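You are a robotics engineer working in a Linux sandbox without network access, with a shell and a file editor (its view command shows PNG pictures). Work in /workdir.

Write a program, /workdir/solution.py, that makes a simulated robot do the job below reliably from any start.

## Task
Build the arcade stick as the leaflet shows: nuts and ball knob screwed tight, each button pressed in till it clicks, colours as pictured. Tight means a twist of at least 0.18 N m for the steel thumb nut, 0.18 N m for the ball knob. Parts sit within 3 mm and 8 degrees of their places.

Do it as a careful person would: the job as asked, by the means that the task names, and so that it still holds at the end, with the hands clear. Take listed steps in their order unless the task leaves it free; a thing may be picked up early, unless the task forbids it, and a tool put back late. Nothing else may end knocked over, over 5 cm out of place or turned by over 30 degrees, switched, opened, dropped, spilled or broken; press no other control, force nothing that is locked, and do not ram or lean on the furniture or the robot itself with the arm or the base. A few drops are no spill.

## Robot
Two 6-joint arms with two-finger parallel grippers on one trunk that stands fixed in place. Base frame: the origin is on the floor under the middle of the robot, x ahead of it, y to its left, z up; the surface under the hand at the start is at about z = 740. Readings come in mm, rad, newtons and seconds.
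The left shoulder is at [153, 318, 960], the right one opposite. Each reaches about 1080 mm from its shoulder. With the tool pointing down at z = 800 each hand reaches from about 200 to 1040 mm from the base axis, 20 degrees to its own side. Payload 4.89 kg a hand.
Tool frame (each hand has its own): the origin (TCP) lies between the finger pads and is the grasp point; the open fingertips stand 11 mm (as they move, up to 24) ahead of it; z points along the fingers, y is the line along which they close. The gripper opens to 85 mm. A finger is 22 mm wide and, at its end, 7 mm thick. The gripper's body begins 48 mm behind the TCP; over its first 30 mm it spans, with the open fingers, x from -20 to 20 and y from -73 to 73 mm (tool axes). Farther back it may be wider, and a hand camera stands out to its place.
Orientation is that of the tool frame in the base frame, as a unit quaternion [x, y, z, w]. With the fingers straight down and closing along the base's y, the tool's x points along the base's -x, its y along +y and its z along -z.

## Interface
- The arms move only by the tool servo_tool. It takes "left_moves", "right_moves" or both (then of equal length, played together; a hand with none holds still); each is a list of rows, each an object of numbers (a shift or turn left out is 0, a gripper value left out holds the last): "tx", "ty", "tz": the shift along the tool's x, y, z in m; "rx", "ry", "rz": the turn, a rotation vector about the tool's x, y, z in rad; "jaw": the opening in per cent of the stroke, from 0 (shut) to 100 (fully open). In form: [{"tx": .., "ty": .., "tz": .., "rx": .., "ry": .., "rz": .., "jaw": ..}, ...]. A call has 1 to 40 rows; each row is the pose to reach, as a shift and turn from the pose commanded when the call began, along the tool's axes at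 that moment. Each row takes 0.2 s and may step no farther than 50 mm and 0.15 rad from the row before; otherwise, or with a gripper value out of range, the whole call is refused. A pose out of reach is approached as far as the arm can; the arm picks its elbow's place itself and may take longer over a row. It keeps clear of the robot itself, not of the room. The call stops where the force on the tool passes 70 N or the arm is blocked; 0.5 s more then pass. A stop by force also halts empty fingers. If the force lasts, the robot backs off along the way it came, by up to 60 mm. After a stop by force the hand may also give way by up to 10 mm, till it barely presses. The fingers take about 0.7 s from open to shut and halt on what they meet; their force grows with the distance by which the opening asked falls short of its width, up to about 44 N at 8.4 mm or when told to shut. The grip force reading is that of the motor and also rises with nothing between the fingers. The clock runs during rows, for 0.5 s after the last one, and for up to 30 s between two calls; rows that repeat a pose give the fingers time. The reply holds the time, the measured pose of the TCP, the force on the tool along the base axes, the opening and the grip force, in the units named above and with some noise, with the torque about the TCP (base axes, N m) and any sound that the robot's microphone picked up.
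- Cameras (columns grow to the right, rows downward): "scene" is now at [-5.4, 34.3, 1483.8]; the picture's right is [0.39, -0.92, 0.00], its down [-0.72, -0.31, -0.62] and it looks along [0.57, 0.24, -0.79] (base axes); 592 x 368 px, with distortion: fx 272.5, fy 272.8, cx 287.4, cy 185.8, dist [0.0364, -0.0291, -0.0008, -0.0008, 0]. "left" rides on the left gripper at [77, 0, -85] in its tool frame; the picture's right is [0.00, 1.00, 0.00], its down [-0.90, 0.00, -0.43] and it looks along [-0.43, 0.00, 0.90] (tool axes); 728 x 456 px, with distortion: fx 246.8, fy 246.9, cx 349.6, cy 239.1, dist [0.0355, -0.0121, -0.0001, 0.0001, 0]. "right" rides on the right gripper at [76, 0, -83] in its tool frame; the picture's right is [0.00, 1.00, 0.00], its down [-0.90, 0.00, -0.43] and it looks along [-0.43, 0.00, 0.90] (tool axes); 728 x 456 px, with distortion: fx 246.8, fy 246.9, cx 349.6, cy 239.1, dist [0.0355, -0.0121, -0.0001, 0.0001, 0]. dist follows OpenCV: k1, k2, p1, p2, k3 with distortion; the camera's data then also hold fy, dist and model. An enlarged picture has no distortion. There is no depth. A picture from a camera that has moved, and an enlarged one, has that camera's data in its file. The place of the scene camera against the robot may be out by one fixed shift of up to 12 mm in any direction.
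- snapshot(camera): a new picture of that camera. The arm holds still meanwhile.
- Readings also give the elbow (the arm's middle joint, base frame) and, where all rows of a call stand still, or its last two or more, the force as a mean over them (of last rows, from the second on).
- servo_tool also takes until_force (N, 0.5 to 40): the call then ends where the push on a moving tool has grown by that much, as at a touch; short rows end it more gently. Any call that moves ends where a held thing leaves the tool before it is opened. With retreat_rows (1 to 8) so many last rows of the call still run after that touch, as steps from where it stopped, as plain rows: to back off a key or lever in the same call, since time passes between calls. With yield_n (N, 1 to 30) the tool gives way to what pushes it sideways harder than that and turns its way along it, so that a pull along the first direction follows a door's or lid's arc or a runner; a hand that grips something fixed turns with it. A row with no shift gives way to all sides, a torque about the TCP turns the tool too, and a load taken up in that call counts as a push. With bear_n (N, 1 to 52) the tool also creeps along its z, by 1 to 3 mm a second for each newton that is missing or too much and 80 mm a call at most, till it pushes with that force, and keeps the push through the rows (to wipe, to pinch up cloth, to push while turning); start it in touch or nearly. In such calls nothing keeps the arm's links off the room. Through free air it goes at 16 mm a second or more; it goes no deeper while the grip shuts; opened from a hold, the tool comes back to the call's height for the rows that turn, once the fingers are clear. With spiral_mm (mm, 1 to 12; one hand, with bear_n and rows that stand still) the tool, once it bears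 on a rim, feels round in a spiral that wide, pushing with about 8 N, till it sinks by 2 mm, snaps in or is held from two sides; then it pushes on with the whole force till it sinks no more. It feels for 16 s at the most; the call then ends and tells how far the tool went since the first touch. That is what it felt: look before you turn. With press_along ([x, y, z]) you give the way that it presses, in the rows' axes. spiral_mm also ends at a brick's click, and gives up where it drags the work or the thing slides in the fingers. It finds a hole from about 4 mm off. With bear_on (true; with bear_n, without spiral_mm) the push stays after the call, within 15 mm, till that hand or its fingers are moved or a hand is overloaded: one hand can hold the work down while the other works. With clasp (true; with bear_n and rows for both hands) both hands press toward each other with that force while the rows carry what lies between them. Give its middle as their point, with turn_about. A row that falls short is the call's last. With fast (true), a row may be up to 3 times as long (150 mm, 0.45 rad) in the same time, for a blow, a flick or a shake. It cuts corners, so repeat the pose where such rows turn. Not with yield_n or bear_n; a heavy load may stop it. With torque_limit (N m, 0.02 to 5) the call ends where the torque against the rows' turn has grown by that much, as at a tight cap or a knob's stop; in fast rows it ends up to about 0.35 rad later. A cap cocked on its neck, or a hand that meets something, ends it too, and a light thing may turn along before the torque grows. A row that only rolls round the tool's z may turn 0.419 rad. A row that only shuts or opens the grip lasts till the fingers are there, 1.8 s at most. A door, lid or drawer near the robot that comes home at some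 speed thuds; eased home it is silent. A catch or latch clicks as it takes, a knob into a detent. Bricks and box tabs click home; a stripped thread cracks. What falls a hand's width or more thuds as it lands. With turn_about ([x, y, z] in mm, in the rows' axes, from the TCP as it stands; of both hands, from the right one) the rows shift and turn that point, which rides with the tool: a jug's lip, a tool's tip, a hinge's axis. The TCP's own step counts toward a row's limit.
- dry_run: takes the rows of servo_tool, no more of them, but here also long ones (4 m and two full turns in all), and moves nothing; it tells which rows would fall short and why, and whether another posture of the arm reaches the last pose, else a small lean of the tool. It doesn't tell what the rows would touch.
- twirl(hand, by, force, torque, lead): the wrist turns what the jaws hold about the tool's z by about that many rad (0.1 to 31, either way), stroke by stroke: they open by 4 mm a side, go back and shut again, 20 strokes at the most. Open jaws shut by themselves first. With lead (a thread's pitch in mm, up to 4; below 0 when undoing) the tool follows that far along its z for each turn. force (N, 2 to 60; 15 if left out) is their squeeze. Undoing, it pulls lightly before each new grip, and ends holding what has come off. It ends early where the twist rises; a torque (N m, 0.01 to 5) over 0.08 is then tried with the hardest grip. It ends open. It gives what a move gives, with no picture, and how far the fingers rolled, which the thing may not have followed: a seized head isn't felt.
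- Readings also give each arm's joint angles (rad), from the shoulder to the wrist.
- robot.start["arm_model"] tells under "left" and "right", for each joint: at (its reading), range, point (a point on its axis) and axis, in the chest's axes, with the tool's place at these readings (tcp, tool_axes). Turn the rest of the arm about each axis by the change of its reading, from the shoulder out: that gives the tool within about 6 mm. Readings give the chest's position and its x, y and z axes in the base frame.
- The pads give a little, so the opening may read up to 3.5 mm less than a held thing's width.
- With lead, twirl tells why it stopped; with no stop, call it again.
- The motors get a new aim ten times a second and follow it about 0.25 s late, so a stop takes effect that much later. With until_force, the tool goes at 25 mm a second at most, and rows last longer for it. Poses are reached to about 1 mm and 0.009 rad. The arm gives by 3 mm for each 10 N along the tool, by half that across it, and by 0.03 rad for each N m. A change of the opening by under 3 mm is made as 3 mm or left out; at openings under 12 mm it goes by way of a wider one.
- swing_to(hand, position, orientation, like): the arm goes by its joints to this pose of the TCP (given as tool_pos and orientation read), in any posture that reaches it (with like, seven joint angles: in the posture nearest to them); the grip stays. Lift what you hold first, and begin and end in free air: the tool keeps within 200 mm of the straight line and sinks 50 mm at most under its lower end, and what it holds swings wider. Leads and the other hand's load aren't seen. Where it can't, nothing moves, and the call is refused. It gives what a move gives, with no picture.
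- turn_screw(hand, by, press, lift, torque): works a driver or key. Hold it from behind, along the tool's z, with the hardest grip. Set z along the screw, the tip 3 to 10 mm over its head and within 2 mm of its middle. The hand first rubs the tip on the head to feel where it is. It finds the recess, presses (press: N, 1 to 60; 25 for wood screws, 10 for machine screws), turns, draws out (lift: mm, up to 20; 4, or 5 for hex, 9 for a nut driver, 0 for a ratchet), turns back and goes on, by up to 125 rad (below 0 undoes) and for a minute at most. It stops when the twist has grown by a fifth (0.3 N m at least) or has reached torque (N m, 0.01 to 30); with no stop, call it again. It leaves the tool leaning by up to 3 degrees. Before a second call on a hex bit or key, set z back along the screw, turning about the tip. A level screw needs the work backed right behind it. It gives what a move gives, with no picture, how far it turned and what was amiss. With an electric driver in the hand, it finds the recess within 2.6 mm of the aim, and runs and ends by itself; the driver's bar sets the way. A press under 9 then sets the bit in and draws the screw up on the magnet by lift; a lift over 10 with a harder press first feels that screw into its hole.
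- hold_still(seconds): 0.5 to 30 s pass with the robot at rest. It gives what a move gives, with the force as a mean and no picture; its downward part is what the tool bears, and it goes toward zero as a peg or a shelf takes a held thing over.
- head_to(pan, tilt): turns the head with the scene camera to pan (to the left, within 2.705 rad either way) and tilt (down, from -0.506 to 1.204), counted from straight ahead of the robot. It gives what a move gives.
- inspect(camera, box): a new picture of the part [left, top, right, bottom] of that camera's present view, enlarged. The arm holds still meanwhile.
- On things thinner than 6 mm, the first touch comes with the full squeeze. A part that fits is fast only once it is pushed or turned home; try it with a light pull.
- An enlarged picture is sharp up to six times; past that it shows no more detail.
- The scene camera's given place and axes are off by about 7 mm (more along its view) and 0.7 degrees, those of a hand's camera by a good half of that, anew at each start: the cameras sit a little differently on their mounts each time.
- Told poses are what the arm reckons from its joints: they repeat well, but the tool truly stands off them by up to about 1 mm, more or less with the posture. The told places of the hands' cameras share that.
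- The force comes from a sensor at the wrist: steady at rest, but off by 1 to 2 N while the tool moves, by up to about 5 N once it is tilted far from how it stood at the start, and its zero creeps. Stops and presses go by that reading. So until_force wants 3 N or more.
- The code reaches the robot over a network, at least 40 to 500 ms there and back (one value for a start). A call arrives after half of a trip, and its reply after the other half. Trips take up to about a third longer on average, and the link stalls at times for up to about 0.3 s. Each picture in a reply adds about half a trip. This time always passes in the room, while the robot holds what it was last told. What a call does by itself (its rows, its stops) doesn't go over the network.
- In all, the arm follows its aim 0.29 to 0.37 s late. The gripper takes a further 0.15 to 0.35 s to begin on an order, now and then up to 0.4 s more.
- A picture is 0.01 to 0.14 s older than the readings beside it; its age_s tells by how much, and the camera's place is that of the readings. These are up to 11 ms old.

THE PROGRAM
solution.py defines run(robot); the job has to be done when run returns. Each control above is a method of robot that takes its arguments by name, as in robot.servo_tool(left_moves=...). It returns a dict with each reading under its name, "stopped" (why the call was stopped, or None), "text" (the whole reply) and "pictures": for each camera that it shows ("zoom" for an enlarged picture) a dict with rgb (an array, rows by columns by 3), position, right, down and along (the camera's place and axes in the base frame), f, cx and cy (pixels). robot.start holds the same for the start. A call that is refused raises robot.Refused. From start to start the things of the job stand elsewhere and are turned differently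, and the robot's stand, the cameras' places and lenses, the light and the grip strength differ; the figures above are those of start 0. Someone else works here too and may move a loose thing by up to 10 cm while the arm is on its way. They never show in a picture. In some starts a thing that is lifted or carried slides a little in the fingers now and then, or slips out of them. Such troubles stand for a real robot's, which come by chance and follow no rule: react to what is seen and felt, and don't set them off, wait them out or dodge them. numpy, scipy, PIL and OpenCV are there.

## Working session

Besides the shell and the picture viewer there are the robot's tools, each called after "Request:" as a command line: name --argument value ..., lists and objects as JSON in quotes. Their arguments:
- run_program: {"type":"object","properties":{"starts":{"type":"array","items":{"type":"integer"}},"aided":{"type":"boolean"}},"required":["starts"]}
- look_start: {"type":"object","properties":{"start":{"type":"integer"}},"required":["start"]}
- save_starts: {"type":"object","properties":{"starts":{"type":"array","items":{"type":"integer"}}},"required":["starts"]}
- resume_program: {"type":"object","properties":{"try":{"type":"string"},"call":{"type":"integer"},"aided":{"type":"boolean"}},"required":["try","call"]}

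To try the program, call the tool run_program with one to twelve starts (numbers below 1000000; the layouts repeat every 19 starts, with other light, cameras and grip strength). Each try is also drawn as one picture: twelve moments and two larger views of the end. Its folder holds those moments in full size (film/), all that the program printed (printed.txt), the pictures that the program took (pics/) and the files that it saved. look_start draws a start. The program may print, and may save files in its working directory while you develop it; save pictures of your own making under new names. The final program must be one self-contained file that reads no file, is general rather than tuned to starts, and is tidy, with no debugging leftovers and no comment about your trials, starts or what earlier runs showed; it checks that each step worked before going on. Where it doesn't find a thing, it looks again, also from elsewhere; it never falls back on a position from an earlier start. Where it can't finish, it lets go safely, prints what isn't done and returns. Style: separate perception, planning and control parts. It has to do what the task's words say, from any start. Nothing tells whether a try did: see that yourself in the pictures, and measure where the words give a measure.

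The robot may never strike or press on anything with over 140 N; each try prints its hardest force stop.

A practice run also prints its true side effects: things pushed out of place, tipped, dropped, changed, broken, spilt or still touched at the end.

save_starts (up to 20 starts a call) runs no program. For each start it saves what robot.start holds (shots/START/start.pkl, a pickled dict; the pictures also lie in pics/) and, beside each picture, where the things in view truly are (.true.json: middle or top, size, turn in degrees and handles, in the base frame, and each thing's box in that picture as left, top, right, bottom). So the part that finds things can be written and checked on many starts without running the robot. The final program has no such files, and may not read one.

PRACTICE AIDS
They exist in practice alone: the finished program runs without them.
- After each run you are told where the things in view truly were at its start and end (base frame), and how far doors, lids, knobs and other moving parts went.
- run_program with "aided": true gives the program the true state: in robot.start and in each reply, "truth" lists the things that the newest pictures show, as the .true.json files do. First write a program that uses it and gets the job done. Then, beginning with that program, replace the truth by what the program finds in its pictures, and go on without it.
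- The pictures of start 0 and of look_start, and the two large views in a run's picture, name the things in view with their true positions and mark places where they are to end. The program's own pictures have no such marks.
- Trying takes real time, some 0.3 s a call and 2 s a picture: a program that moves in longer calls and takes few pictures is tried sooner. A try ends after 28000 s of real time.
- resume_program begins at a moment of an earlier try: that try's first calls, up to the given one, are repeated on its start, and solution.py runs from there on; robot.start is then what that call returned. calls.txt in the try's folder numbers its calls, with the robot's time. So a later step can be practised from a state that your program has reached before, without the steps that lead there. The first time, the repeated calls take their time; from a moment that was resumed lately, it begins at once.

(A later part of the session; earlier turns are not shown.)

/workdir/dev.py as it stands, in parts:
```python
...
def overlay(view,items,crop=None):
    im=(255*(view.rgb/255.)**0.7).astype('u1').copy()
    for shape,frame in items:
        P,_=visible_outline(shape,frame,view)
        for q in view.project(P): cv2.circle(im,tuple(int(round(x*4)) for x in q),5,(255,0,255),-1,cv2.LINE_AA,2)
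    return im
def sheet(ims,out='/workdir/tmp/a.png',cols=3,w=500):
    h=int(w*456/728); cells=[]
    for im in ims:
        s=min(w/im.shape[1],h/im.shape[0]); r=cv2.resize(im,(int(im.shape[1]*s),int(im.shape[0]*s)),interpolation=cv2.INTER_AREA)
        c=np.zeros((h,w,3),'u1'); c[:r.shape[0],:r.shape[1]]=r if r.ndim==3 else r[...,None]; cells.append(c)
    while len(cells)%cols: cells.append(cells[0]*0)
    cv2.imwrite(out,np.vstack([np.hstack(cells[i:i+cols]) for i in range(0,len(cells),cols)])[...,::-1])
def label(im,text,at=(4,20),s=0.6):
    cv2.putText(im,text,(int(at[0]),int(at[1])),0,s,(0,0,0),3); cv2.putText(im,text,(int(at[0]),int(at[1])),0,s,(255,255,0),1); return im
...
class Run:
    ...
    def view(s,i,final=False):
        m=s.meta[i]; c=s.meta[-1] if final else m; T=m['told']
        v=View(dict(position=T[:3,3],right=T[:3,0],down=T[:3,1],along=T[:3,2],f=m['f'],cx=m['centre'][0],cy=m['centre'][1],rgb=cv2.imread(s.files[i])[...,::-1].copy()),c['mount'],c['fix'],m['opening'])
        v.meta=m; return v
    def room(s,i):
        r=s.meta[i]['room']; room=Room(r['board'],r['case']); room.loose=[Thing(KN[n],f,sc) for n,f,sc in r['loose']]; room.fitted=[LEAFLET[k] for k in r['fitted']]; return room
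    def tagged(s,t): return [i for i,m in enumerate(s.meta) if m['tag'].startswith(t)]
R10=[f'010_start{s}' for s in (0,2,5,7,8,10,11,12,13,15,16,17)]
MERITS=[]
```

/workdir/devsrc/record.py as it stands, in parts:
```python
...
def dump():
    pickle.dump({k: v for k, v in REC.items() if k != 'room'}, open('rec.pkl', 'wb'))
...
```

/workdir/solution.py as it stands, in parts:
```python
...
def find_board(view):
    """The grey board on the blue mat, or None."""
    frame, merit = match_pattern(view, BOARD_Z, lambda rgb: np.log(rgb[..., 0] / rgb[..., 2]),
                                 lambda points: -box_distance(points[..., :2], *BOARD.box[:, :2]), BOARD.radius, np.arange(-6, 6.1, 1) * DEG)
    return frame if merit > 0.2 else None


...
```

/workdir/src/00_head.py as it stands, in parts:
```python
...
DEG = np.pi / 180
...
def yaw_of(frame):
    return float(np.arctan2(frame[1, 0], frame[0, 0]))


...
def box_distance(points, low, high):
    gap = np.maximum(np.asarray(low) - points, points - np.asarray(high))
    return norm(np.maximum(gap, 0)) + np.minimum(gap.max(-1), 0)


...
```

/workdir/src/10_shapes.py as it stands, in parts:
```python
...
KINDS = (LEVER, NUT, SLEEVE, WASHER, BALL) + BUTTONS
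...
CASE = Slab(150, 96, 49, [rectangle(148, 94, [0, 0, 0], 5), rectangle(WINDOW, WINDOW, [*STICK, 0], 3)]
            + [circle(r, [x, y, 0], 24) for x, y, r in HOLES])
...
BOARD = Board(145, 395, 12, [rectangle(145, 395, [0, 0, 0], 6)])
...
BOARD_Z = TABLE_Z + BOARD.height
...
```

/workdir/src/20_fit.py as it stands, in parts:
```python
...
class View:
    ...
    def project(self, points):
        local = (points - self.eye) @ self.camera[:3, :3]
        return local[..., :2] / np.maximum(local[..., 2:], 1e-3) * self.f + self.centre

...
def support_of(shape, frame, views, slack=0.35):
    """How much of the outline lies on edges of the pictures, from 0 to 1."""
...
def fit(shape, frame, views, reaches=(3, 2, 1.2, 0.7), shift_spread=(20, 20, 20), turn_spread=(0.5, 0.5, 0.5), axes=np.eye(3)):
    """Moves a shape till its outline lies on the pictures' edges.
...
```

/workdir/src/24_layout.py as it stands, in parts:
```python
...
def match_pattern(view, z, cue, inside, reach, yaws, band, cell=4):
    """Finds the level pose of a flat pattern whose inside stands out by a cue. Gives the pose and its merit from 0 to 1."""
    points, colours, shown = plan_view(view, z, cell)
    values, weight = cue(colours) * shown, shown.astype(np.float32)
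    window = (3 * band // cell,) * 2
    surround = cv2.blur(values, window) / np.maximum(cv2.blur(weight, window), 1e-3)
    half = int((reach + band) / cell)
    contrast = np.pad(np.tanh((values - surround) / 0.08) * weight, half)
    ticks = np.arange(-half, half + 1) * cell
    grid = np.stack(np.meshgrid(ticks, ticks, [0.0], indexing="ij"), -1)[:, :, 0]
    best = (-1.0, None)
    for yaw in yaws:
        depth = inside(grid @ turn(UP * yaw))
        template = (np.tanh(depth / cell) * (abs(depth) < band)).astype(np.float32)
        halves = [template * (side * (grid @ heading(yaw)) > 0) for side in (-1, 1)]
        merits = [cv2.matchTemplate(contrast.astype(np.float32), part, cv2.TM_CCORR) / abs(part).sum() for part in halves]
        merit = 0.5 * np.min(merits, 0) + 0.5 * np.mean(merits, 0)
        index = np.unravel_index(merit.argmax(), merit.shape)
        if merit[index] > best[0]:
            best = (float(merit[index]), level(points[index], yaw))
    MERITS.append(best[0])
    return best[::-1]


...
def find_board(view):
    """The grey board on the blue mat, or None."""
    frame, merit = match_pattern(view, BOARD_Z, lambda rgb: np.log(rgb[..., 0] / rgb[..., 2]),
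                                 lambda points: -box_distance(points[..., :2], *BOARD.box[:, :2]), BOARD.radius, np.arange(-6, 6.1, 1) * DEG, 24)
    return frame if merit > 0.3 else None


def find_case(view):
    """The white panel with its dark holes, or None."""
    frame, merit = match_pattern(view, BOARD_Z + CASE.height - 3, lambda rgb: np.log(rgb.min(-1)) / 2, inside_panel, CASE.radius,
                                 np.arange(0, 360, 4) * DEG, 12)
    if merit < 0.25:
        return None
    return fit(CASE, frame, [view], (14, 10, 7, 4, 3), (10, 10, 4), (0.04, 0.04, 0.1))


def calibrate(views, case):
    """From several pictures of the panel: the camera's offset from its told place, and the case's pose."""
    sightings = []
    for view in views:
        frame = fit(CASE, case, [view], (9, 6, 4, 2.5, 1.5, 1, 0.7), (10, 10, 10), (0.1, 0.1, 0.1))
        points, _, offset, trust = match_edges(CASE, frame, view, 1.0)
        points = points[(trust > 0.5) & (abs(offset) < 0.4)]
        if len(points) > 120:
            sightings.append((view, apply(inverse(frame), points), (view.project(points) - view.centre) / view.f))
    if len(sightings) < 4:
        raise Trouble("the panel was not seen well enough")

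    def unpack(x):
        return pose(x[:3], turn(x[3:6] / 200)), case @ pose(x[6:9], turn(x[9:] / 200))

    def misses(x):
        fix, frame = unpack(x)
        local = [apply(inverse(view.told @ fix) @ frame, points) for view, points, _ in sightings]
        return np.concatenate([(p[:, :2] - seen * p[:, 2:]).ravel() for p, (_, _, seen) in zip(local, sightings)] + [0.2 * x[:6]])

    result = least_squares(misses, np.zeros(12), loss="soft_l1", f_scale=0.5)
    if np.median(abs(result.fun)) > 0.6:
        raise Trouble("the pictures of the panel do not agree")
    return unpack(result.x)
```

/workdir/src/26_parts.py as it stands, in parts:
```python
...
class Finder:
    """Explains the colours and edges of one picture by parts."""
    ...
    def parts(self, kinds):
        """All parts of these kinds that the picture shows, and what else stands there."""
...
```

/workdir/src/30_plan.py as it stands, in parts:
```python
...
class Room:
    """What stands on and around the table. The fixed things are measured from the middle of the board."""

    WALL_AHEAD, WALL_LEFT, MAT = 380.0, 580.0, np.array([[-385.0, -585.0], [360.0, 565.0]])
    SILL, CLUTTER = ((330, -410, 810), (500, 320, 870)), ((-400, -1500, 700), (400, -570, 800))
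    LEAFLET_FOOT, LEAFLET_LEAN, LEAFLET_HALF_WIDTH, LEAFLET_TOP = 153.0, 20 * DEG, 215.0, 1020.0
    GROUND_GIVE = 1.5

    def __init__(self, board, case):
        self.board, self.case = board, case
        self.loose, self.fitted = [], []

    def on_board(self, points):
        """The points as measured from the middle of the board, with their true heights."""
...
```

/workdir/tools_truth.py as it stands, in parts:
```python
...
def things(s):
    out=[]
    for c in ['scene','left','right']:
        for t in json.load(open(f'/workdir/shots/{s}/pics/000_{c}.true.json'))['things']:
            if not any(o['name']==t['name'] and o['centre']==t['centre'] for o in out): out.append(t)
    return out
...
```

```bash
cd /workdir && cat src/40_arm.py src/50_job.py dev.py devsrc/record.py devsrc/collect.py build.sh
```

```text
# ======================================================================================================================
# Control: moving one arm and taking pictures with its camera
# ======================================================================================================================

STROKE = 85.0


class Arm:
    """One arm, with its latest readings."""

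    def __init__(self, robot, side):
        self.robot, self.side = robot, side
        self.note(robot.start)
        picture = robot.start["pictures"][side]
        self.mount, self.fix = inverse(self.tool) @ told_camera(picture), np.eye(4)
        self.focal, self.centre = float(picture["f"]), np.array([picture["cx"], picture["cy"]], float)
        self.picture_size = np.array(picture["rgb"].shape[1::-1])

    def note(self, reply):
        read = lambda name: np.array(reply[f"{self.side}_{name}"], float)
        self.tool = pose(read("tool_pos"), Rotation.from_quat(read("orientation")).as_matrix())
        self.opening, self.force, self.torque = float(read("grip_width")), read("wrist_force"), read("ft_torque")
        self.twist, self.stopped, self.text = float(read("joint angles")[6]), reply["stopped"], reply["text"]

    def servo(self, rows, **options):
        """Plays rows, and tells whether all of them ran."""
        self.note(self.robot.servo_tool(**{f"{self.side}_moves": rows}, **options))
        return not self.stopped

    def follow(self, poses, opening=None, **options):
        """Moves the tool through closely spaced poses, and tells whether it got to the end."""
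        while len(poses):
            rows = []
            for goal in poses[:40]:
                step = inverse(self.tool) @ goal
                if rows and norm(rotvec_of(step)) > 2.0:
                    break
                rows.append(dict(zip(("tx", "ty", "tz", "rx", "ry", "rz"), map(float, [*step[:3, 3] / 1000, *rotvec_of(step)]))))
            if opening is not None:
                rows[0]["jaw"] = 100 * opening / STROKE
            if not self.servo(rows, **options):
                return False
            poses = poses[len(rows):]
            if len(poses):
                poses = leg(self.tool, poses[0]) + list(poses[1:])
        return True

    def is_at(self, goal, tolerance):
        step = inverse(self.tool) @ goal
        return norm(step[:3, 3]) < tolerance and norm(rotvec_of(step)) < 0.006 + tolerance / 200

    def move(self, goal, tolerance=3.0, opening=None):
        """A straight move through free air, repeated for what is left till the tool is there."""
        for _ in range(3):
            if not self.follow(leg(self.tool, goal), opening):
                raise Trouble(self.stopped)
            if self.is_at(goal, tolerance):
                return
        if not self.is_at(goal, max(tolerance, 2.0)):
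            raise Trouble("the hand did not get where it was sent")

    def feel(self, goal, force, step=4.0, **options):
        """A slow straight move that ends at a touch. Tells how far from the goal it ended."""
        self.follow(leg(self.tool, goal, step=step), until_force=force, **options)
        return float(norm(goal[:3, 3] - self.tool[:3, 3]))

    def set_opening(self, opening):
        self.servo([{"jaw": 100 * float(np.clip(opening, 0, STROKE)) / STROKE}])

    def roll(self, radians, **options):
        count = int(np.ceil(abs(radians) / 0.41))
        return count == 0 or self.servo([{"rz": float(radians * (i + 1) / count)} for i in range(count)], **options)

    def picture(self, centre, half_height):
        """An undistorted picture of that part of the camera's view."""
        half = np.minimum(max(half_height, self.picture_size[1] / 12) * self.picture_size / self.picture_size[1], self.picture_size / 2)
        centre = np.clip(centre, half, self.picture_size - half)
        box = [int(round(edge)) for edge in (*(centre - half), *(centre + half))]
        return View(self.robot.inspect(camera=self.side, box=box)["pictures"]["zoom"], self.mount, self.fix, self.opening)

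    def whole_view(self):
        return self.picture(self.picture_size / 2, self.picture_size[1] / 2)

    def wide_view(self):
        """All that the camera sees above the fingers."""
        half_height = (self.centre[1] + 20) / 2
        return self.picture(np.array([self.centre[0], half_height]), half_height)

    def close_view(self, point, radius):
        local = apply(inverse(self.tool @ self.mount @ self.fix), point)
        return self.picture(self.centre + self.focal * local[:2] / local[2], self.focal * radius / local[2])


# ======================================================================================================================
# The job
# ======================================================================================================================

class Builder:
    """Builds the stick with the left arm; the right one keeps out of the way."""

    OPEN = 60.0

    def __init__(self, robot):
        self.robot, self.arm = robot, Arm(robot, "left")
        self.kinematics = Kinematics(robot.start["arm_model"]["left"], np.array(robot.start["chest position"]))
        self.room = self.planner = None
        self.load = None

    # ---- getting about

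    def travel(self, goal, opening=None, tolerance=3.0):
        """Goes to a pose in free air, around what is in the way."""
        widest = self.arm.opening if opening is None else max(opening, self.arm.opening)
        if not self.arm.follow(self.planner.route(self.arm.tool, goal, widest, self.load), opening):
            raise Trouble(self.arm.stopped)
        if not self.arm.is_at(goal, tolerance):
            self.arm.move(goal, tolerance)

    def look(self, target, distance, sight=UP, yaw=None):
        self.travel(self.planner.viewpoint(self.arm.tool, target, distance, sight, yaw), self.OPEN, 10)
        return self.arm.wide_view()

    # ---- getting to know the table

    def park_other_arm(self):
        other = Arm(self.robot, "right")
        shoulder = np.array(self.robot.start["arm_model"]["right"]["point"][0]) + self.robot.start["chest position"]
        other.move(pose(shoulder + [340, -90, 150], other.tool[:3, :3]), 10)

    def overview(self):
        """Finds the board and the case from high above."""
        start = self.arm.tool
        for shift, pitch in (((0, 0), 20), ((0, -120), 20), ((-60, 60), 30), ((40, -200), 10)):
            self.arm.move(pose([*start[:2, 3] + shift, 1220], tool_axes(0, -EY * pitch * DEG)), 10, STROKE)
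            view = self.arm.whole_view()
            board, case = find_board(view), find_case(view)
            if board is not None and case is not None:
                self.room = Room(board, case)
                self.planner = Planner(self.kinematics, self.room)
                return
        raise Trouble("the case and the board were not found")

    def calibrate_camera(self):
        """Measures where the camera sits on the hand, by looking at the panel from several sides."""
        views, mounts, centre = [], [], self.room.case[:3, 3]
        for yaw, tilt, distance in ((-110, 25, 220), (-60, 0, 280), (-20, 35, 200), (30, 0, 190), (70, 30, 240), (130, 10, 220)):
            views.append(self.look(centre, distance, heading(yaw * DEG + np.pi, tilt * DEG), yaw * DEG))
            mounts.append(inverse(self.arm.tool) @ views[-1].told)
        self.arm.mount = pose(np.mean(mounts, 0)[:3, 3], Rotation.from_matrix(np.array(mounts)[:, :3, :3]).mean().as_matrix())
        self.arm.fix, self.room.case = calibrate(views, self.room.case)

    def sweep(self, low, high, sight=UP):
        """Yields pictures that together show this stretch of the table, given from the middle of the board."""
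        x, y = np.meshgrid(np.arange(low[0], high[0] + 1, 20), np.arange(low[1], high[1] + 1, 20))
        cells = apply(self.room.board, np.stack([x.ravel(), y.ravel(), 0 * x.ravel()], 1))
        cells[:, 2] = self.room.ground(cells) + 12
        cells = cells[(CASE.distance(apply(inverse(self.room.case), cells)) > 12) & (self.room.leaflet_distance(cells) > 8)]
        while len(cells):
            patch = cells[(abs(cells - cells[0]) < (210, 290, 50)).all(1)]
            target = patch[np.argmin(norm(patch - patch.mean(0)))]
            done = norm(cells - target) < 50
            try:
                view = self.look(target, 310, sight, yaw=0)
            except Trouble:
                cells = cells[~done]
                continue
            steep = unit(view.eye - cells)[:, 2] > 0.7
            cells = cells[~(done | steep & view.shows(cells, 40) & ~self.room.hides(cells, view.eye))]
            yield view


import glob,pickle,sys,time
import numpy as np
np.set_printoptions(precision=2,suppress=True,linewidth=170)
for _f in sorted(glob.glob('/workdir/src/*.py')): exec(compile(open(_f).read(),_f,'exec'))
def overlay(view,items,crop=None):
    im=(255*(view.rgb/255.)**0.7).astype('u1').copy()
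    for shape,frame in items:
        P,_=visible_outline(shape,frame,view)
        for q in view.project(P): cv2.circle(im,tuple(int(round(x*4)) for x in q),5,(255,0,255),-1,cv2.LINE_AA,2)
    return im
def sheet(ims,out='/workdir/tmp/a.png',cols=3,w=500):
    h=int(w*456/728); cells=[]
    for im in ims:
        s=min(w/im.shape[1],h/im.shape[0]); r=cv2.resize(im,(int(im.shape[1]*s),int(im.shape[0]*s)),interpolation=cv2.INTER_AREA)
        c=np.zeros((h,w,3),'u1'); c[:r.shape[0],:r.shape[1]]=r if r.ndim==3 else r[...,None]; cells.append(c)
    while len(cells)%cols: cells.append(cells[0]*0)
    cv2.imwrite(out,np.vstack([np.hstack(cells[i:i+cols]) for i in range(0,len(cells),cols)])[...,::-1])
def label(im,text,at=(4,20),s=0.6):
    cv2.putText(im,text,(int(at[0]),int(at[1])),0,s,(0,0,0),3); cv2.putText(im,text,(int(at[0]),int(at[1])),0,s,(255,255,0),1); return im
def undistorted(p):
    K=np.array([[p['f'],0,p['cx']],[0,p['fy'],p['cy']],[0,0,1]]); q=dict(p); q['rgb']=cv2.undistort(p['rgb'],K,np.array(p['dist'])); return q
KN={'lever unit':LEVER,'shaft sleeve':SLEEVE,'dust washer':WASHER,'steel thumb nut':NUT,'ball knob':BALL,'small white button':WHITE,'blue arcade button':BLUE,'red arcade button':RED,'yellow arcade button':YELLOW,'green arcade button':GREEN}
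KN.update({k.name:k for k in KINDS})
class Run:
    def __init__(s,name):
        s.name=name; s.rec=pickle.load(open(f'/workdir/runs/{name}/rec.pkl','rb')); s.meta=s.rec['views']
        s.files=sorted(glob.glob(f'/workdir/runs/{name}/pics/*_zoom.png'),key=lambda f:int(f.split('/')[-1].split('_')[0]))[-len(s.meta):]
    def view(s,i,final=False):
        m=s.meta[i]; c=s.meta[-1] if final else m; T=m['told']
        v=View(dict(position=T[:3,3],right=T[:3,0],down=T[:3,1],along=T[:3,2],f=m['f'],cx=m['centre'][0],cy=m['centre'][1],rgb=cv2.imread(s.files[i])[...,::-1].copy()),c['mount'],c['fix'],m['opening'])
        v.meta=m; return v
    def room(s,i):
        r=s.meta[i]['room']; room=Room(r['board'],r['case']); room.loose=[Thing(KN[n],f,sc) for n,f,sc in r['loose']]; room.fitted=[LEAFLET[k] for k in r['fitted']]; return room
    def tagged(s,t): return [i for i,m in enumerate(s.meta) if m['tag'].startswith(t)]
R10=[f'010_start{s}' for s in (0,2,5,7,8,10,11,12,13,15,16,17)]
MERITS=[]

# ---------------- development recorder ----------------
import pickle, time, traceback
np.set_printoptions(precision=1, suppress=True, linewidth=170)
REC = dict(views=[], calls=[], tag='', truth=None, clock=0, room=None, notes=[])
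class Spy:
    def __init__(s, robot): s._r = robot; s.start = robot.start; s.Refused = robot.Refused; REC['truth'] = robot.start.get('truth')
    def __getattr__(s, name):
        def call(**kw):
            r = getattr(s._r, name)(**kw)
            if r.get('truth') is not None: REC['truth'] = r['truth']
            REC['clock'] = r.get('clock', REC['clock'])
            REC['calls'].append((name, kw, {k: v for k, v in r.items() if k not in ('pictures', 'truth')}))
            return r
        return call
_picture = Arm.picture
def picture(self, *a):
    v = _picture(self, *a); v.index = len(REC['views'])
    room = REC['room']() if REC['room'] else None
    REC['views'].append(dict(tag=REC['tag'], told=v.told, tool=self.tool, mount=self.mount, fix=self.fix, f=v.f, centre=v.centre, opening=v.opening,
        truth=REC['truth'], clock=REC['clock'], call=len(REC['calls']), caller=[f.name for f in traceback.extract_stack()[-7:-1]],
        room=None if room is None else dict(board=room.board, case=room.case, loose=[(t.kind.name, t.frame, t.score) for t in room.loose],
                                            fitted=[LEAFLET.index(p) for p in room.fitted])))
    return v
Arm.picture = picture
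def dump():
    pickle.dump({k: v for k, v in REC.items() if k != 'room'}, open('rec.pkl', 'wb'))
def say(*a):
    print('[%d s, call %d, pic %d]' % (REC['clock'], len(REC['calls']), len(REC['views'])), *a)
def run(robot):
    try: collect(Spy(robot))
    except Exception: traceback.print_exc()
    finally: dump()
def collect(robot):
    b = Builder(robot); REC['room'] = lambda: b.room
    w = [t for t in robot.start['truth'] if 'washer' in t['name']][0]['centre']
    global find_board
    find_board = lambda view: level([w[0] + 20, w[1] - 275, 752])
    b.park_other_arm(); REC['tag'] = 'overview'; b.overview()
    REC['tag'] = 'calib'; b.calibrate_camera(); say('fix', b.arm.fix[:3, 3], rotvec_of(b.arm.fix) * 1000, 'case', b.room.case[:3, 3])
    REC['tag'] = 'leaflet'; p = apply(b.room.board, [200, 0, 120]); b.look(p, 330, heading(np.pi, 0.9), 0)
    seen = []; REC['tag'] = 'survey'; n = 0
    for v in b.sweep((-200, -500), (200, 480)):
        n += 1
        for t in REC['truth']:
            if 'case' not in t['name'] and not any(norm(np.subtract(t['centre'], o['centre'])) < 5 for o in seen): seen.append(t)
    say(n, 'views', len(seen), 'parts')
    seen.sort(key=lambda t: -t['centre'][1])
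    for t in seen:
        c = np.array(t['centre'], float); REC['tag'] = 'look %s %s' % (t['name'], t['centre'])
        try:
            b.look(c, 200); b.arm.close_view(c, 80 if 'lever' in t['name'] else 40)
            if t['tilt'] or 'ball' in t['name'] or 'lever' in t['name']:
                for a in (0.5, 2.6):
                    b.look(c, 200, heading(a + np.pi / 2, 0.6)); b.arm.close_view(c, 80 if 'lever' in t['name'] else 40)
        except Trouble as e: say(t['name'], e)
    say('done')
#!/bin/bash
# ./build.sh [dev files...]  -> solution.py
cd /workdir; cat src/*.py > solution.py; for f in "$@"; do cat devsrc/$f.py >> solution.py; done; python3 -m py_compile solution.py && wc -l solution.py
```

```bash
cd /workdir && cat tmp/b1.py fake.py tools_truth.py && nproc && free -g && ls runs/010_start0 runs/010_start0/pics | head -80 && cat runs/010_start0/printed.txt
```

```text
import os,sys; sys.path.insert(0,'/workdir')
from dev import *
out={}
for n in R10:
    r=Run(n); v=r.view(0); b=find_board(v); c=find_case(v); tb=r.meta[-1]['room']['board']; case=r.meta[-1]['room']['case']
    V=[r.view(i,True) for i in range(7)]
    for v in V: v.screens=[(case,CASE.box-[[0,0,15],[0,0,1]])]
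    f=fit(BOARD,b,V,(20,12,7,4,2.5,1.5),(20,20,0.3),(1e-3,1e-3,0.03))
    print(n,b[:2,3]-tb[:2,3],np.round(MERITS[-2:],2),f[:3,3]-tb[:3,3],round(yaw_of(f)/DEG,2),round(support_of(BOARD,f,V,0.7),2))
"""kinematic stand-in for the robot, to catch plain errors before a real try"""
import pickle,numpy as np
from scipy.spatial.transform import Rotation as Rot
class Fake:
    class Refused(Exception): pass
    def __init__(s,start):
        s.start=pickle.load(open(f'/workdir/shots/{start}/start.pkl','rb')); s.r={k:v for k,v in s.start.items() if k!='pictures'}; s.t=0; s.n=0
        from tools_truth import things
        s.start['truth']=s.r['truth']=things(start)
        p=s.start['pictures']['left']; R=Rot.from_quat(s.r['left_orientation']).as_matrix()
        s.cp=R.T@(p['position']-s.r['left_tool_pos']); s.cR=R.T@np.stack([p['right'],p['down'],p['along']],1)
    def servo_tool(s,**kw):
        for side in('left','right'):
            rows=kw.get(side+'_moves')
            if not rows: continue
            assert 1<=len(rows)<=40
            a=np.array([[r.get(k,0) for k in('tx','ty','tz','rx','ry','rz')] for r in rows]); d=np.diff(np.vstack([np.zeros(6),a]),axis=0)
            assert np.linalg.norm(d[:,:3],axis=1).max()<=0.05,d
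            if abs(a[:,:5]).max()>0: assert np.linalg.norm(d[:,3:],axis=1).max()<=0.15,np.linalg.norm(d[:,3:],axis=1)
            R=Rot.from_quat(s.r[side+'_orientation']); s.r[side+'_tool_pos']=list(s.r[side+'_tool_pos']+R.apply(a[-1,:3]*1000)); s.r[side+'_orientation']=list((R*Rot.from_rotvec(a[-1,3:])).as_quat())
            for r in rows:
                if 'jaw' in r: s.r[side+'_grip_width']=r['jaw']*.85
            s.t+=0.2*len(rows)+1
        s.r['clock']=s.t; s.n+=1
        return dict(s.r)
    def inspect(s,camera,box):
        R=Rot.from_quat(s.r['left_orientation']).as_matrix(); p=s.start['pictures']['left']; k=728/(box[2]-box[0]); A=R@s.cR
        assert 0<=box[0]<box[2]<=728 and 0<=box[1]<box[3]<=456,box
        return dict(stopped=None,text='',pictures=dict(zoom=dict(rgb=np.zeros((455,728,3),'u1'),position=s.r['left_tool_pos']+R@s.cp,right=A[:,0],down=A[:,1],along=A[:,2],f=p['f']*k,cx=(p['cx']-box[0])*k,cy=(p['cy']-box[1])*k)))
import json,glob
def things(s):
    out=[]
    for c in ['scene','left','right']:
        for t in json.load(open(f'/workdir/shots/{s}/pics/000_{c}.true.json'))['things']:
            if not any(o['name']==t['name'] and o['centre']==t['centre'] for o in out): out.append(t)
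    return out
if __name__=='__main__':
    import pickle
    for s in range(19):
        d=pickle.load(open(f'/workdir/shots/{s}/start.pkl','rb'))
        print('==',s,d['left_tool_pos'],d['right_tool_pos'],d['head pan, tilt'],d['chest position'])
        for t in things(s):
            print('  ',t['name'][:14],[int(x) for x in t['centre']],int(t['yaw']),t['tilt'], t['size'] if 'case' in t['name'] or 'lever' in t['name'] else '', {k:v for k,v in t.items() if k not in('name','centre','yaw','tilt','size','box','foot_top_z')} or '',end=';')
        print()
2
               total        used        free      shared  buff/cache   available
Mem:               3           0           3           0           0           3
Swap:              0           0           0
runs/010_start0:
calls.txt
film
film.png
pics
printed.txt
rec.pkl
solution.py

runs/010_start0/pics:
000_left.json
000_left.png
000_right.json
000_right.png
000_scene.json
000_scene.png
003_zoom.json
003_zoom.png
006_zoom.json
006_zoom.png
008_zoom.json
008_zoom.png
011_zoom.json
011_zoom.png
013_zoom.json
013_zoom.png
016_zoom.json
016_zoom.png
018_zoom.json
018_zoom.png
022_zoom.json
022_zoom.png
024_zoom.json
024_zoom.png
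027_zoom.json
027_zoom.png
029_zoom.json
029_zoom.png
031_zoom.json
031_zoom.png
034_zoom.json
034_zoom.png
036_zoom.json
036_zoom.png
039_zoom.json
039_zoom.png
041_zoom.json
041_zoom.png
043_zoom.json
043_zoom.png
044_zoom.json
044_zoom.png
047_zoom.json
047_zoom.png
048_zoom.json
048_zoom.png
050_zoom.json
050_zoom.png
051_zoom.json
051_zoom.png
054_zoom.json
054_zoom.png
055_zoom.json
055_zoom.png
057_zoom.json
057_zoom.png
058_zoom.json
058_zoom.png
061_zoom.json
061_zoom.png
062_zoom.json
062_zoom.png
064_zoom.json
064_zoom.png
065_zoom.json
065_zoom.png
067_zoom.json
067_zoom.png
068_zoom.json
068_zoom.png
[25 s, call 15, pic 7] fix [-1.7 -2.9 -4.3] [ 5.7  2.  -6.3] case [463.1 452.2 795.6]
[51 s, call 34, pic 16] 8 views 15 parts
[99 s, call 97, pic 58] done
```

View /workdir/start0/pics/000_scene.png

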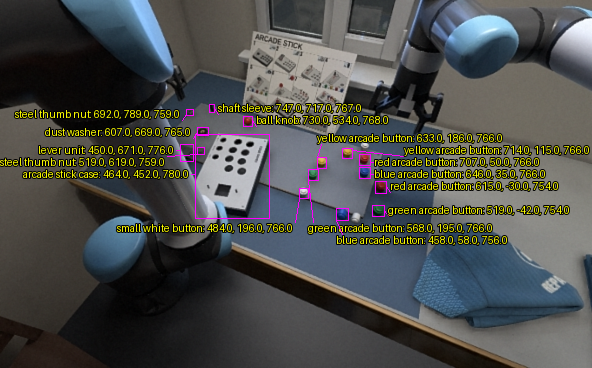

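```bash
cd /workdir && cat > tmp/b1.py <<'E'
import os,sys; sys.path.insert(0,'/workdir')
from dev import *
ims=[]
for n in R10:
    r=Run(n); v=r.view(0); t=time.time()
    b,mb=match_pattern(v, BOARD_Z, lambda rgb: np.log(rgb[..., 0] / rgb[..., 2]), lambda points: -box_distance(points[..., :2], *BOARD.box[:, :2]), BOARD.radius, np.arange(-6, 6.1, 1) * DEG, 24)
    t1=time.time()-t
    c=find_case(v); tb=r.meta[-1]['room']['board']; case=r.meta[-1]['room']['case']
    V=[r.view(i,True) for i in range(7)]
    for w in V: w.screens=[(case,CASE.box-[[0,0,15],[0,0,1]])]
    f=fit(BOARD,b,V,(20,12,7,4,2.5,1.5),(20,20,0.3),(1e-3,1e-3,0.03))
    print(n,b[:2,3]-tb[:2,3],np.round(MERITS[-2:],2),f[:3,3]-tb[:3,3],round(yaw_of(f)/DEG,2),round(support_of(BOARD,f,V,0.7),2),round(t1,2),c[:3,3]-case[:3,3])
    ims.append(overlay(v,[(BOARD,b),(CASE,c)]))
sheet(ims,cols=3,w=560)
E
python3 tmp/b1.py
```

```text
010_start0 [1. 6.] [0.42 0.49] [-3.94  2.31 -0.17] 0.19 0.45 0.13 [7.06 3.15 1.08]
010_start2 [-9.  2.] [0.32 0.77] [-4.03  1.69 -0.69] -0.04 0.46 0.12 [-3.78  0.57 -0.79]
010_start5 [-11.   2.] [0.23 0.54] [ 3.59  3.56 -0.04] 0.19 0.57 0.11 [-3.79  0.45  0.3 ]
010_start7 [-5.  6.] [0.35 0.71] [-3.63  3.09 -0.55] 0.22 0.43 0.12 [1.72 1.67 0.74]
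010_start8 [-7. 12.] [0.39 0.73] [0.1  2.78 0.95] -0.06 0.42 0.12 [-0.88  5.23  0.87]
010_start10 [-19.   0.] [0.37 0.8 ] [-0.74  2.39  0.29] 0.54 0.61 0.12 [-7.81 -0.41  1.13]
010_start11 [ 1. -4.] [0.39 0.69] [ 3.15  3.45 -0.47] 0.17 0.5 0.12 [ 0.75 -7.98  5.04]
010_start12 [-7.  4.] [0.35 0.74] [3.1  3.86 0.11] 0.1 0.47 0.12 [-5.48  3.11  5.4 ]
010_start13 [-17.   4.] [0.47 0.75] [-4.12  1.6   0.12] -0.45 0.43 0.12 [-4.8   0.47 -6.98]Traceback (most recent call last):
  File "/workdir/tmp/b1.py", line 12, in <module>
    print(n,b[:2,3]-tb[:2,3],np.round(MERITS[-2:],2),f[:3,3]-tb[:3,3],round(yaw_of(f)/DEG,2),round(support_of(BOARD,f,V,0.7),2),round(t1,2),c[:3,3]-case[:3,3])
                                                                                                                                            ~^^^^^^
TypeError: 'NoneType' object is not subscriptable
```

View /workdir/tmp/a.png

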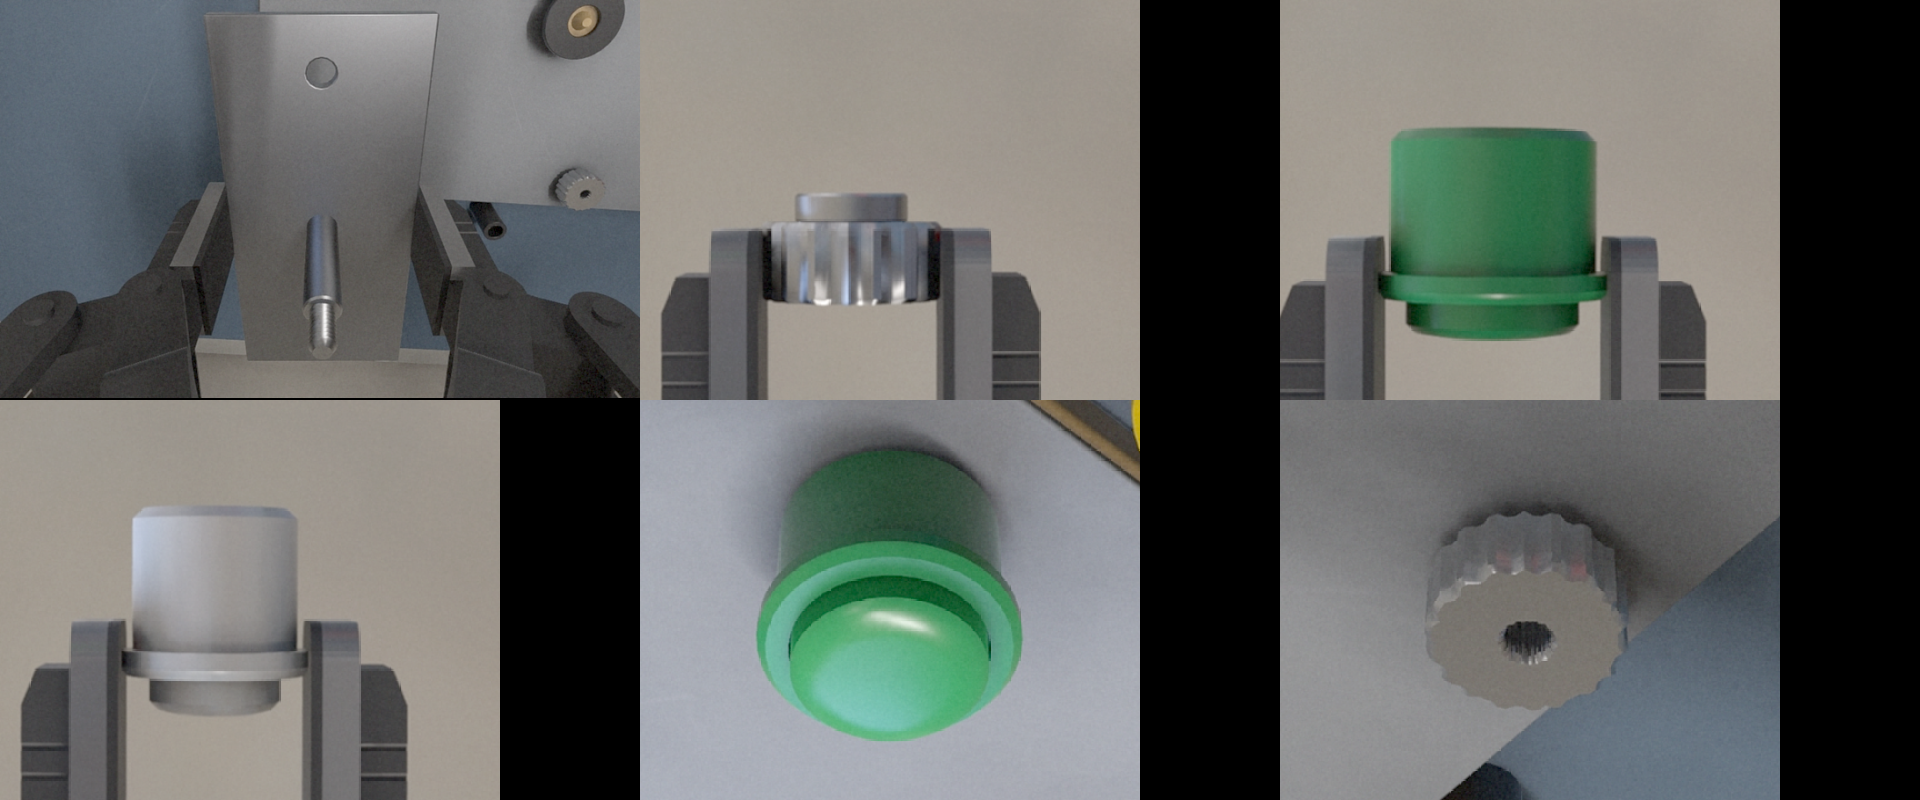

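```bash
cd /workdir && sed -i 's/,c\[:3,3\]-case\[:3,3\])/,None if c is None else c[:3,3]-case[:3,3])/; s/(CASE,c)\]/(CASE,case if c is None else c)]/' tmp/b1.py && python3 tmp/b1.py | tail -4
```

```text
010_start13 [-17.   4.] [0.47 0.75] [-4.12  1.6   0.12] -0.45 0.43 0.11 [-4.8   0.47 -6.98]
010_start15 [-9. -2.] [0.37 0.21] [-3.33  0.07  0.05] -1.0 0.4 0.1 None
010_start16 [-7.  2.] [0.26 0.67] [-0.49  1.87  0.18] -0.1 0.48 0.1 [ 2.26 -1.94  0.95]
010_start17 [-11.   2.] [0.32 0.78] [-2.68 -3.7   0.07] -0.57 0.5 0.11 [-0.78 -1.55 -2.9 ]
```

View /workdir/tmp/a.png

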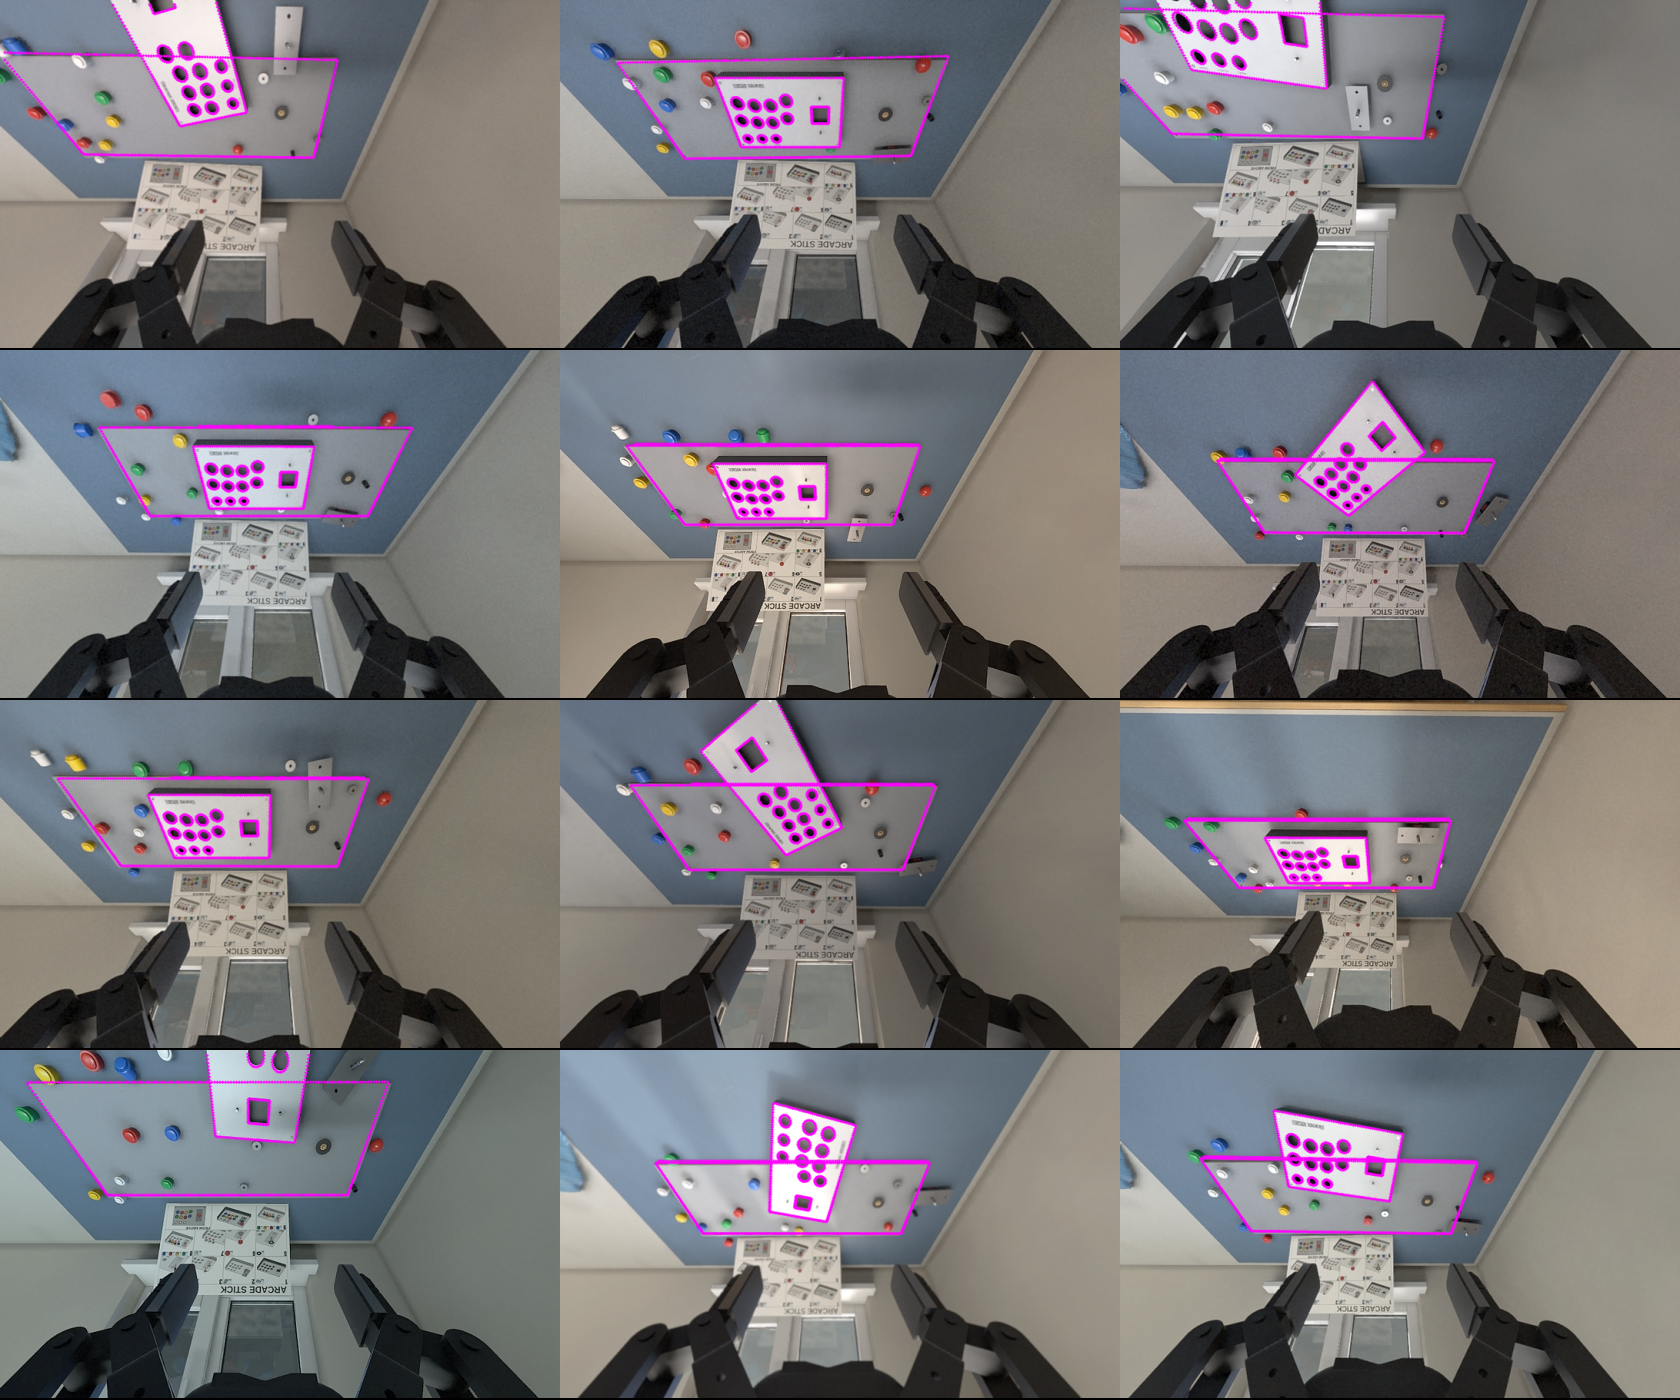

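```bash
cd /workdir && python3 - <<'E'
from tools_truth import things
import pickle,numpy as np
for s in range(19):
    T=things(s); d=pickle.load(open(f'shots/{s}/start.pkl','rb'))
    w=[t for t in T if 'washer' in t['name']]; c=[t for t in T if 'case' in t['name']][0]
    print(s,'board',np.round(np.array(w[0]['centre'][:2])+[16,-273]) if w else None,'case',c['centre'],c['yaw'],c['tilt'],'hand',d['left_tool_pos'],d['left_orientation'],d['right_tool_pos'],len(T))
E
```

```text
0 board [623. 396.] case [464.0, 452.0, 780.0] 12.0 3 hand [483.8, 627.3, 1021.3] [0.0, 1.0, 0.0, 0.0] [560.9, -1.5, 1050.2] 16
1 board [687. 346.] case [574.0, 374.0, 782.0] 23.0 2 hand [583.1, 468.3, 1083.2] [0.001, 1.0, -0.001, 0.001] [560.3, -23.3, 1049.6] 16
2 board [637. 396.] case [611.0, 394.0, 785.0] -90.0 0 hand [480.3, 505.6, 1019.1] [0.0, 1.0, 0.0, 0.0] [554.7, 77.5, 1040.0] 16
3 board [687. 396.] case [571.0, 387.0, 782.0] 9.0 2 hand [445.5, 588.2, 1045.9] [0.0, 1.0, 0.0, -0.001] [560.6, 2.7, 1019.2] 16
4 board [587. 496.] case [561.0, 494.0, 785.0] -90.0 0 hand [461.3, 481.0, 1100.9] [0.0, 1.0, 0.0, 0.0] [473.1, 31.6, 1097.4] 16
5 board [587. 296.] case [459.0, 297.0, 782.0] -97.0 3 hand [510.6, 575.1, 1011.7] [0.0, 1.0, 0.0, 0.0] [560.7, 4.7, 1072.9] 16
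6 board [737. 396.] case [579.0, 401.0, 780.0] 163.0 3 hand [463.7, 415.3, 1074.2] [0.001, 1.0, -0.001, -0.001] [472.5, 41.6, 1078.0] 16
7 board [637. 396.] case [611.0, 394.0, 785.0] -90.0 0 hand [447.4, 427.1, 1104.6] [0.0, 1.0, 0.0, 0.001] [472.4, -42.4, 1116.9] 16
8 board [787. 346.] case [761.0, 344.0, 785.0] -90.0 0 hand [548.2, 496.7, 1033.4] [0.0, 1.0, 0.0, 0.0] [550.3, -101.9, 1103.2] 16
9 board [737. 396.] case [711.0, 394.0, 785.0] -90.0 0 hand [459.0, 501.6, 1061.9] [-0.001, 1.0, 0.0, -0.001] [560.7, 5.9, 1031.5] 16
10 board [787. 446.] case [625.0, 457.0, 782.0] -48.0 3 hand [499.0, 534.9, 1088.6] [0.0, 1.0, 0.0, 0.0] [473.8, -21.6, 1110.6] 16
11 board [687. 446.] case [661.0, 444.0, 785.0] -90.0 0 hand [496.8, 576.7, 1023.9] [0.0, 1.0, 0.0, 0.0] [560.6, 14.0, 1060.7] 16
12 board [787. 346.] case [649.0, 345.0, 781.0] 29.0 3 hand [575.3, 458.3, 1026.6] [0.0, 1.0, 0.0, 0.0] [557.1, -64.5, 1054.3] 16
13 board [737. 346.] case [711.0, 344.0, 785.0] -90.0 0 hand [420.2, 553.0, 1069.9] [0.0, 1.0, 0.0, 0.0] [560.4, -8.8, 1032.2] 16
14 board [637. 296.] case [509.0, 312.0, 782.0] -32.0 3 hand [525.9, 526.7, 1055.8] [0.0, 1.0, 0.0, 0.0] [558.5, -54.6, 1077.2] 16
15 board [737. 296.] case [542.0, 405.0, 779.0] 176.0 3 hand [631.5, 420.2, 1107.0] [0.0, 1.0, 0.0, 0.0] [554.3, -84.2, 1089.1] 16
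16 board [787. 296.] case [653.0, 338.0, 781.0] 167.0 2 hand [502.1, 394.5, 1110.9] [0.001, 1.0, 0.001, -0.001] [559.6, -30.7, 1057.5] 16
17 board [687. 396.] case [524.0, 411.0, 781.0] -99.0 5 hand [404.2, 534.1, 1039.3] [0.0, 1.0, 0.0, 0.0] [473.1, 36.1, 1088.1] 16
18 board [687. 496.] case [589.0, 505.0, 782.0] -177.0 1 hand [408.2, 570.8, 1052.4] [0.0, 1.0, 0.0, 0.002] [469.3, 70.7, 1089.1] 16
```

```bash
cd /workdir && python3 - <<'E'
import re
p='src/24_layout.py'; s=open(p).read()
s=s.replace("    MERITS.append(best[0])\n","")
s=s.replace("return frame if merit > 0.3 else None","return frame if merit > 0.2 else None")
s=s.replace("if merit < 0.25:","if merit < 0.35:")
s+='''
def refine_board(views, board):
    return fit(BOARD, board, views, (20, 12, 7, 4, 2.5, 1.5), (20, 20, 0.05), (1e-3, 1e-3, 0.03))

'''
s=s.replace("    return unpack(result.x)\n\n\n\n","    return unpack(result.x)\n\n\n").replace("    return unpack(result.x)\n\n\ndef refine","    return unpack(result.x)\n\n\ndef refine")
open(p,'w').write(s.rstrip('\n')+'\n\n\n')
p='src/30_plan.py'; s=open(p).read()
s=s.replace("380.0, 580.0, np.array([[-385.0, -585.0], [360.0, 565.0]])","384.0, 578.0, np.array([[-380.0, -585.0], [362.0, 562.0]])")
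s=s.replace("((330, -410, 810)","((334, -410, 810)").replace("153.0, 20 * DEG","157.0, 20 * DEG")
open(p,'w').write(s)
p='dev.py'; s=open(p).read()
s=s.replace("MERITS=[]\n","")
s+='''
def room10(r):
    """refined room for run 010 recordings"""
    import os
    f=f'/workdir/tmp/room_{r.name}.pkl'
    if not os.path.exists(f):
        case=r.meta[-1]['room']['case']; V=[r.view(i,True) for i in range(7)]
        for w in V: w.screens=[(case,CASE.box-[[0,0,15],[0,0,1]])]
        pickle.dump((refine_board(V,r.meta[-1]['room']['board']),case),open(f,'wb'))
    return Room(*pickle.load(open(f,'rb')))
'''
open(p,'w').write(s)
E
tail -12 src/24_layout.py
cat > tmp/p1.py <<'E'
import os,sys; sys.path.insert(0,'/workdir')
from dev import *
ims=[]
for n in sys.argv[1:]:
    r=Run('010_start'+n); room=room10(r)
    for i in r.tagged('survey'):
        v=r.view(i); v.screens=[(room.case,CASE.box-[[0,0,15],[0,0,1]])]
        t=time.time(); F=Finder(v,room); T=F.parts(KINDS); dt=time.time()-t
        im=overlay(v,[(t.kind.shape,t.frame) for t in T])
        for t in T: label(im,f'{t.kind.name[:6]} {t.score:.2f} {t.tilt/DEG:.0f}',v.project(t.middle)+[-30,-20],0.5)
        ims.append(label(im,f'{n}/{i} {dt:.1f}s'))
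sheet(ims,cols=3,w=640)
E
python3 tmp/p1.py 0
```

```text
        return np.concatenate([(p[:, :2] - seen * p[:, 2:]).ravel() for p, (_, _, seen) in zip(local, sightings)] + [0.2 * x[:6]])

    result = least_squares(misses, np.zeros(12), loss="soft_l1", f_scale=0.5)
    if np.median(abs(result.fun)) > 0.6:
        raise Trouble("the pictures of the panel do not agree")
    return unpack(result.x)


def refine_board(views, board):
    return fit(BOARD, board, views, (20, 12, 7, 4, 2.5, 1.5), (20, 20, 0.05), (1e-3, 1e-3, 0.03))
```

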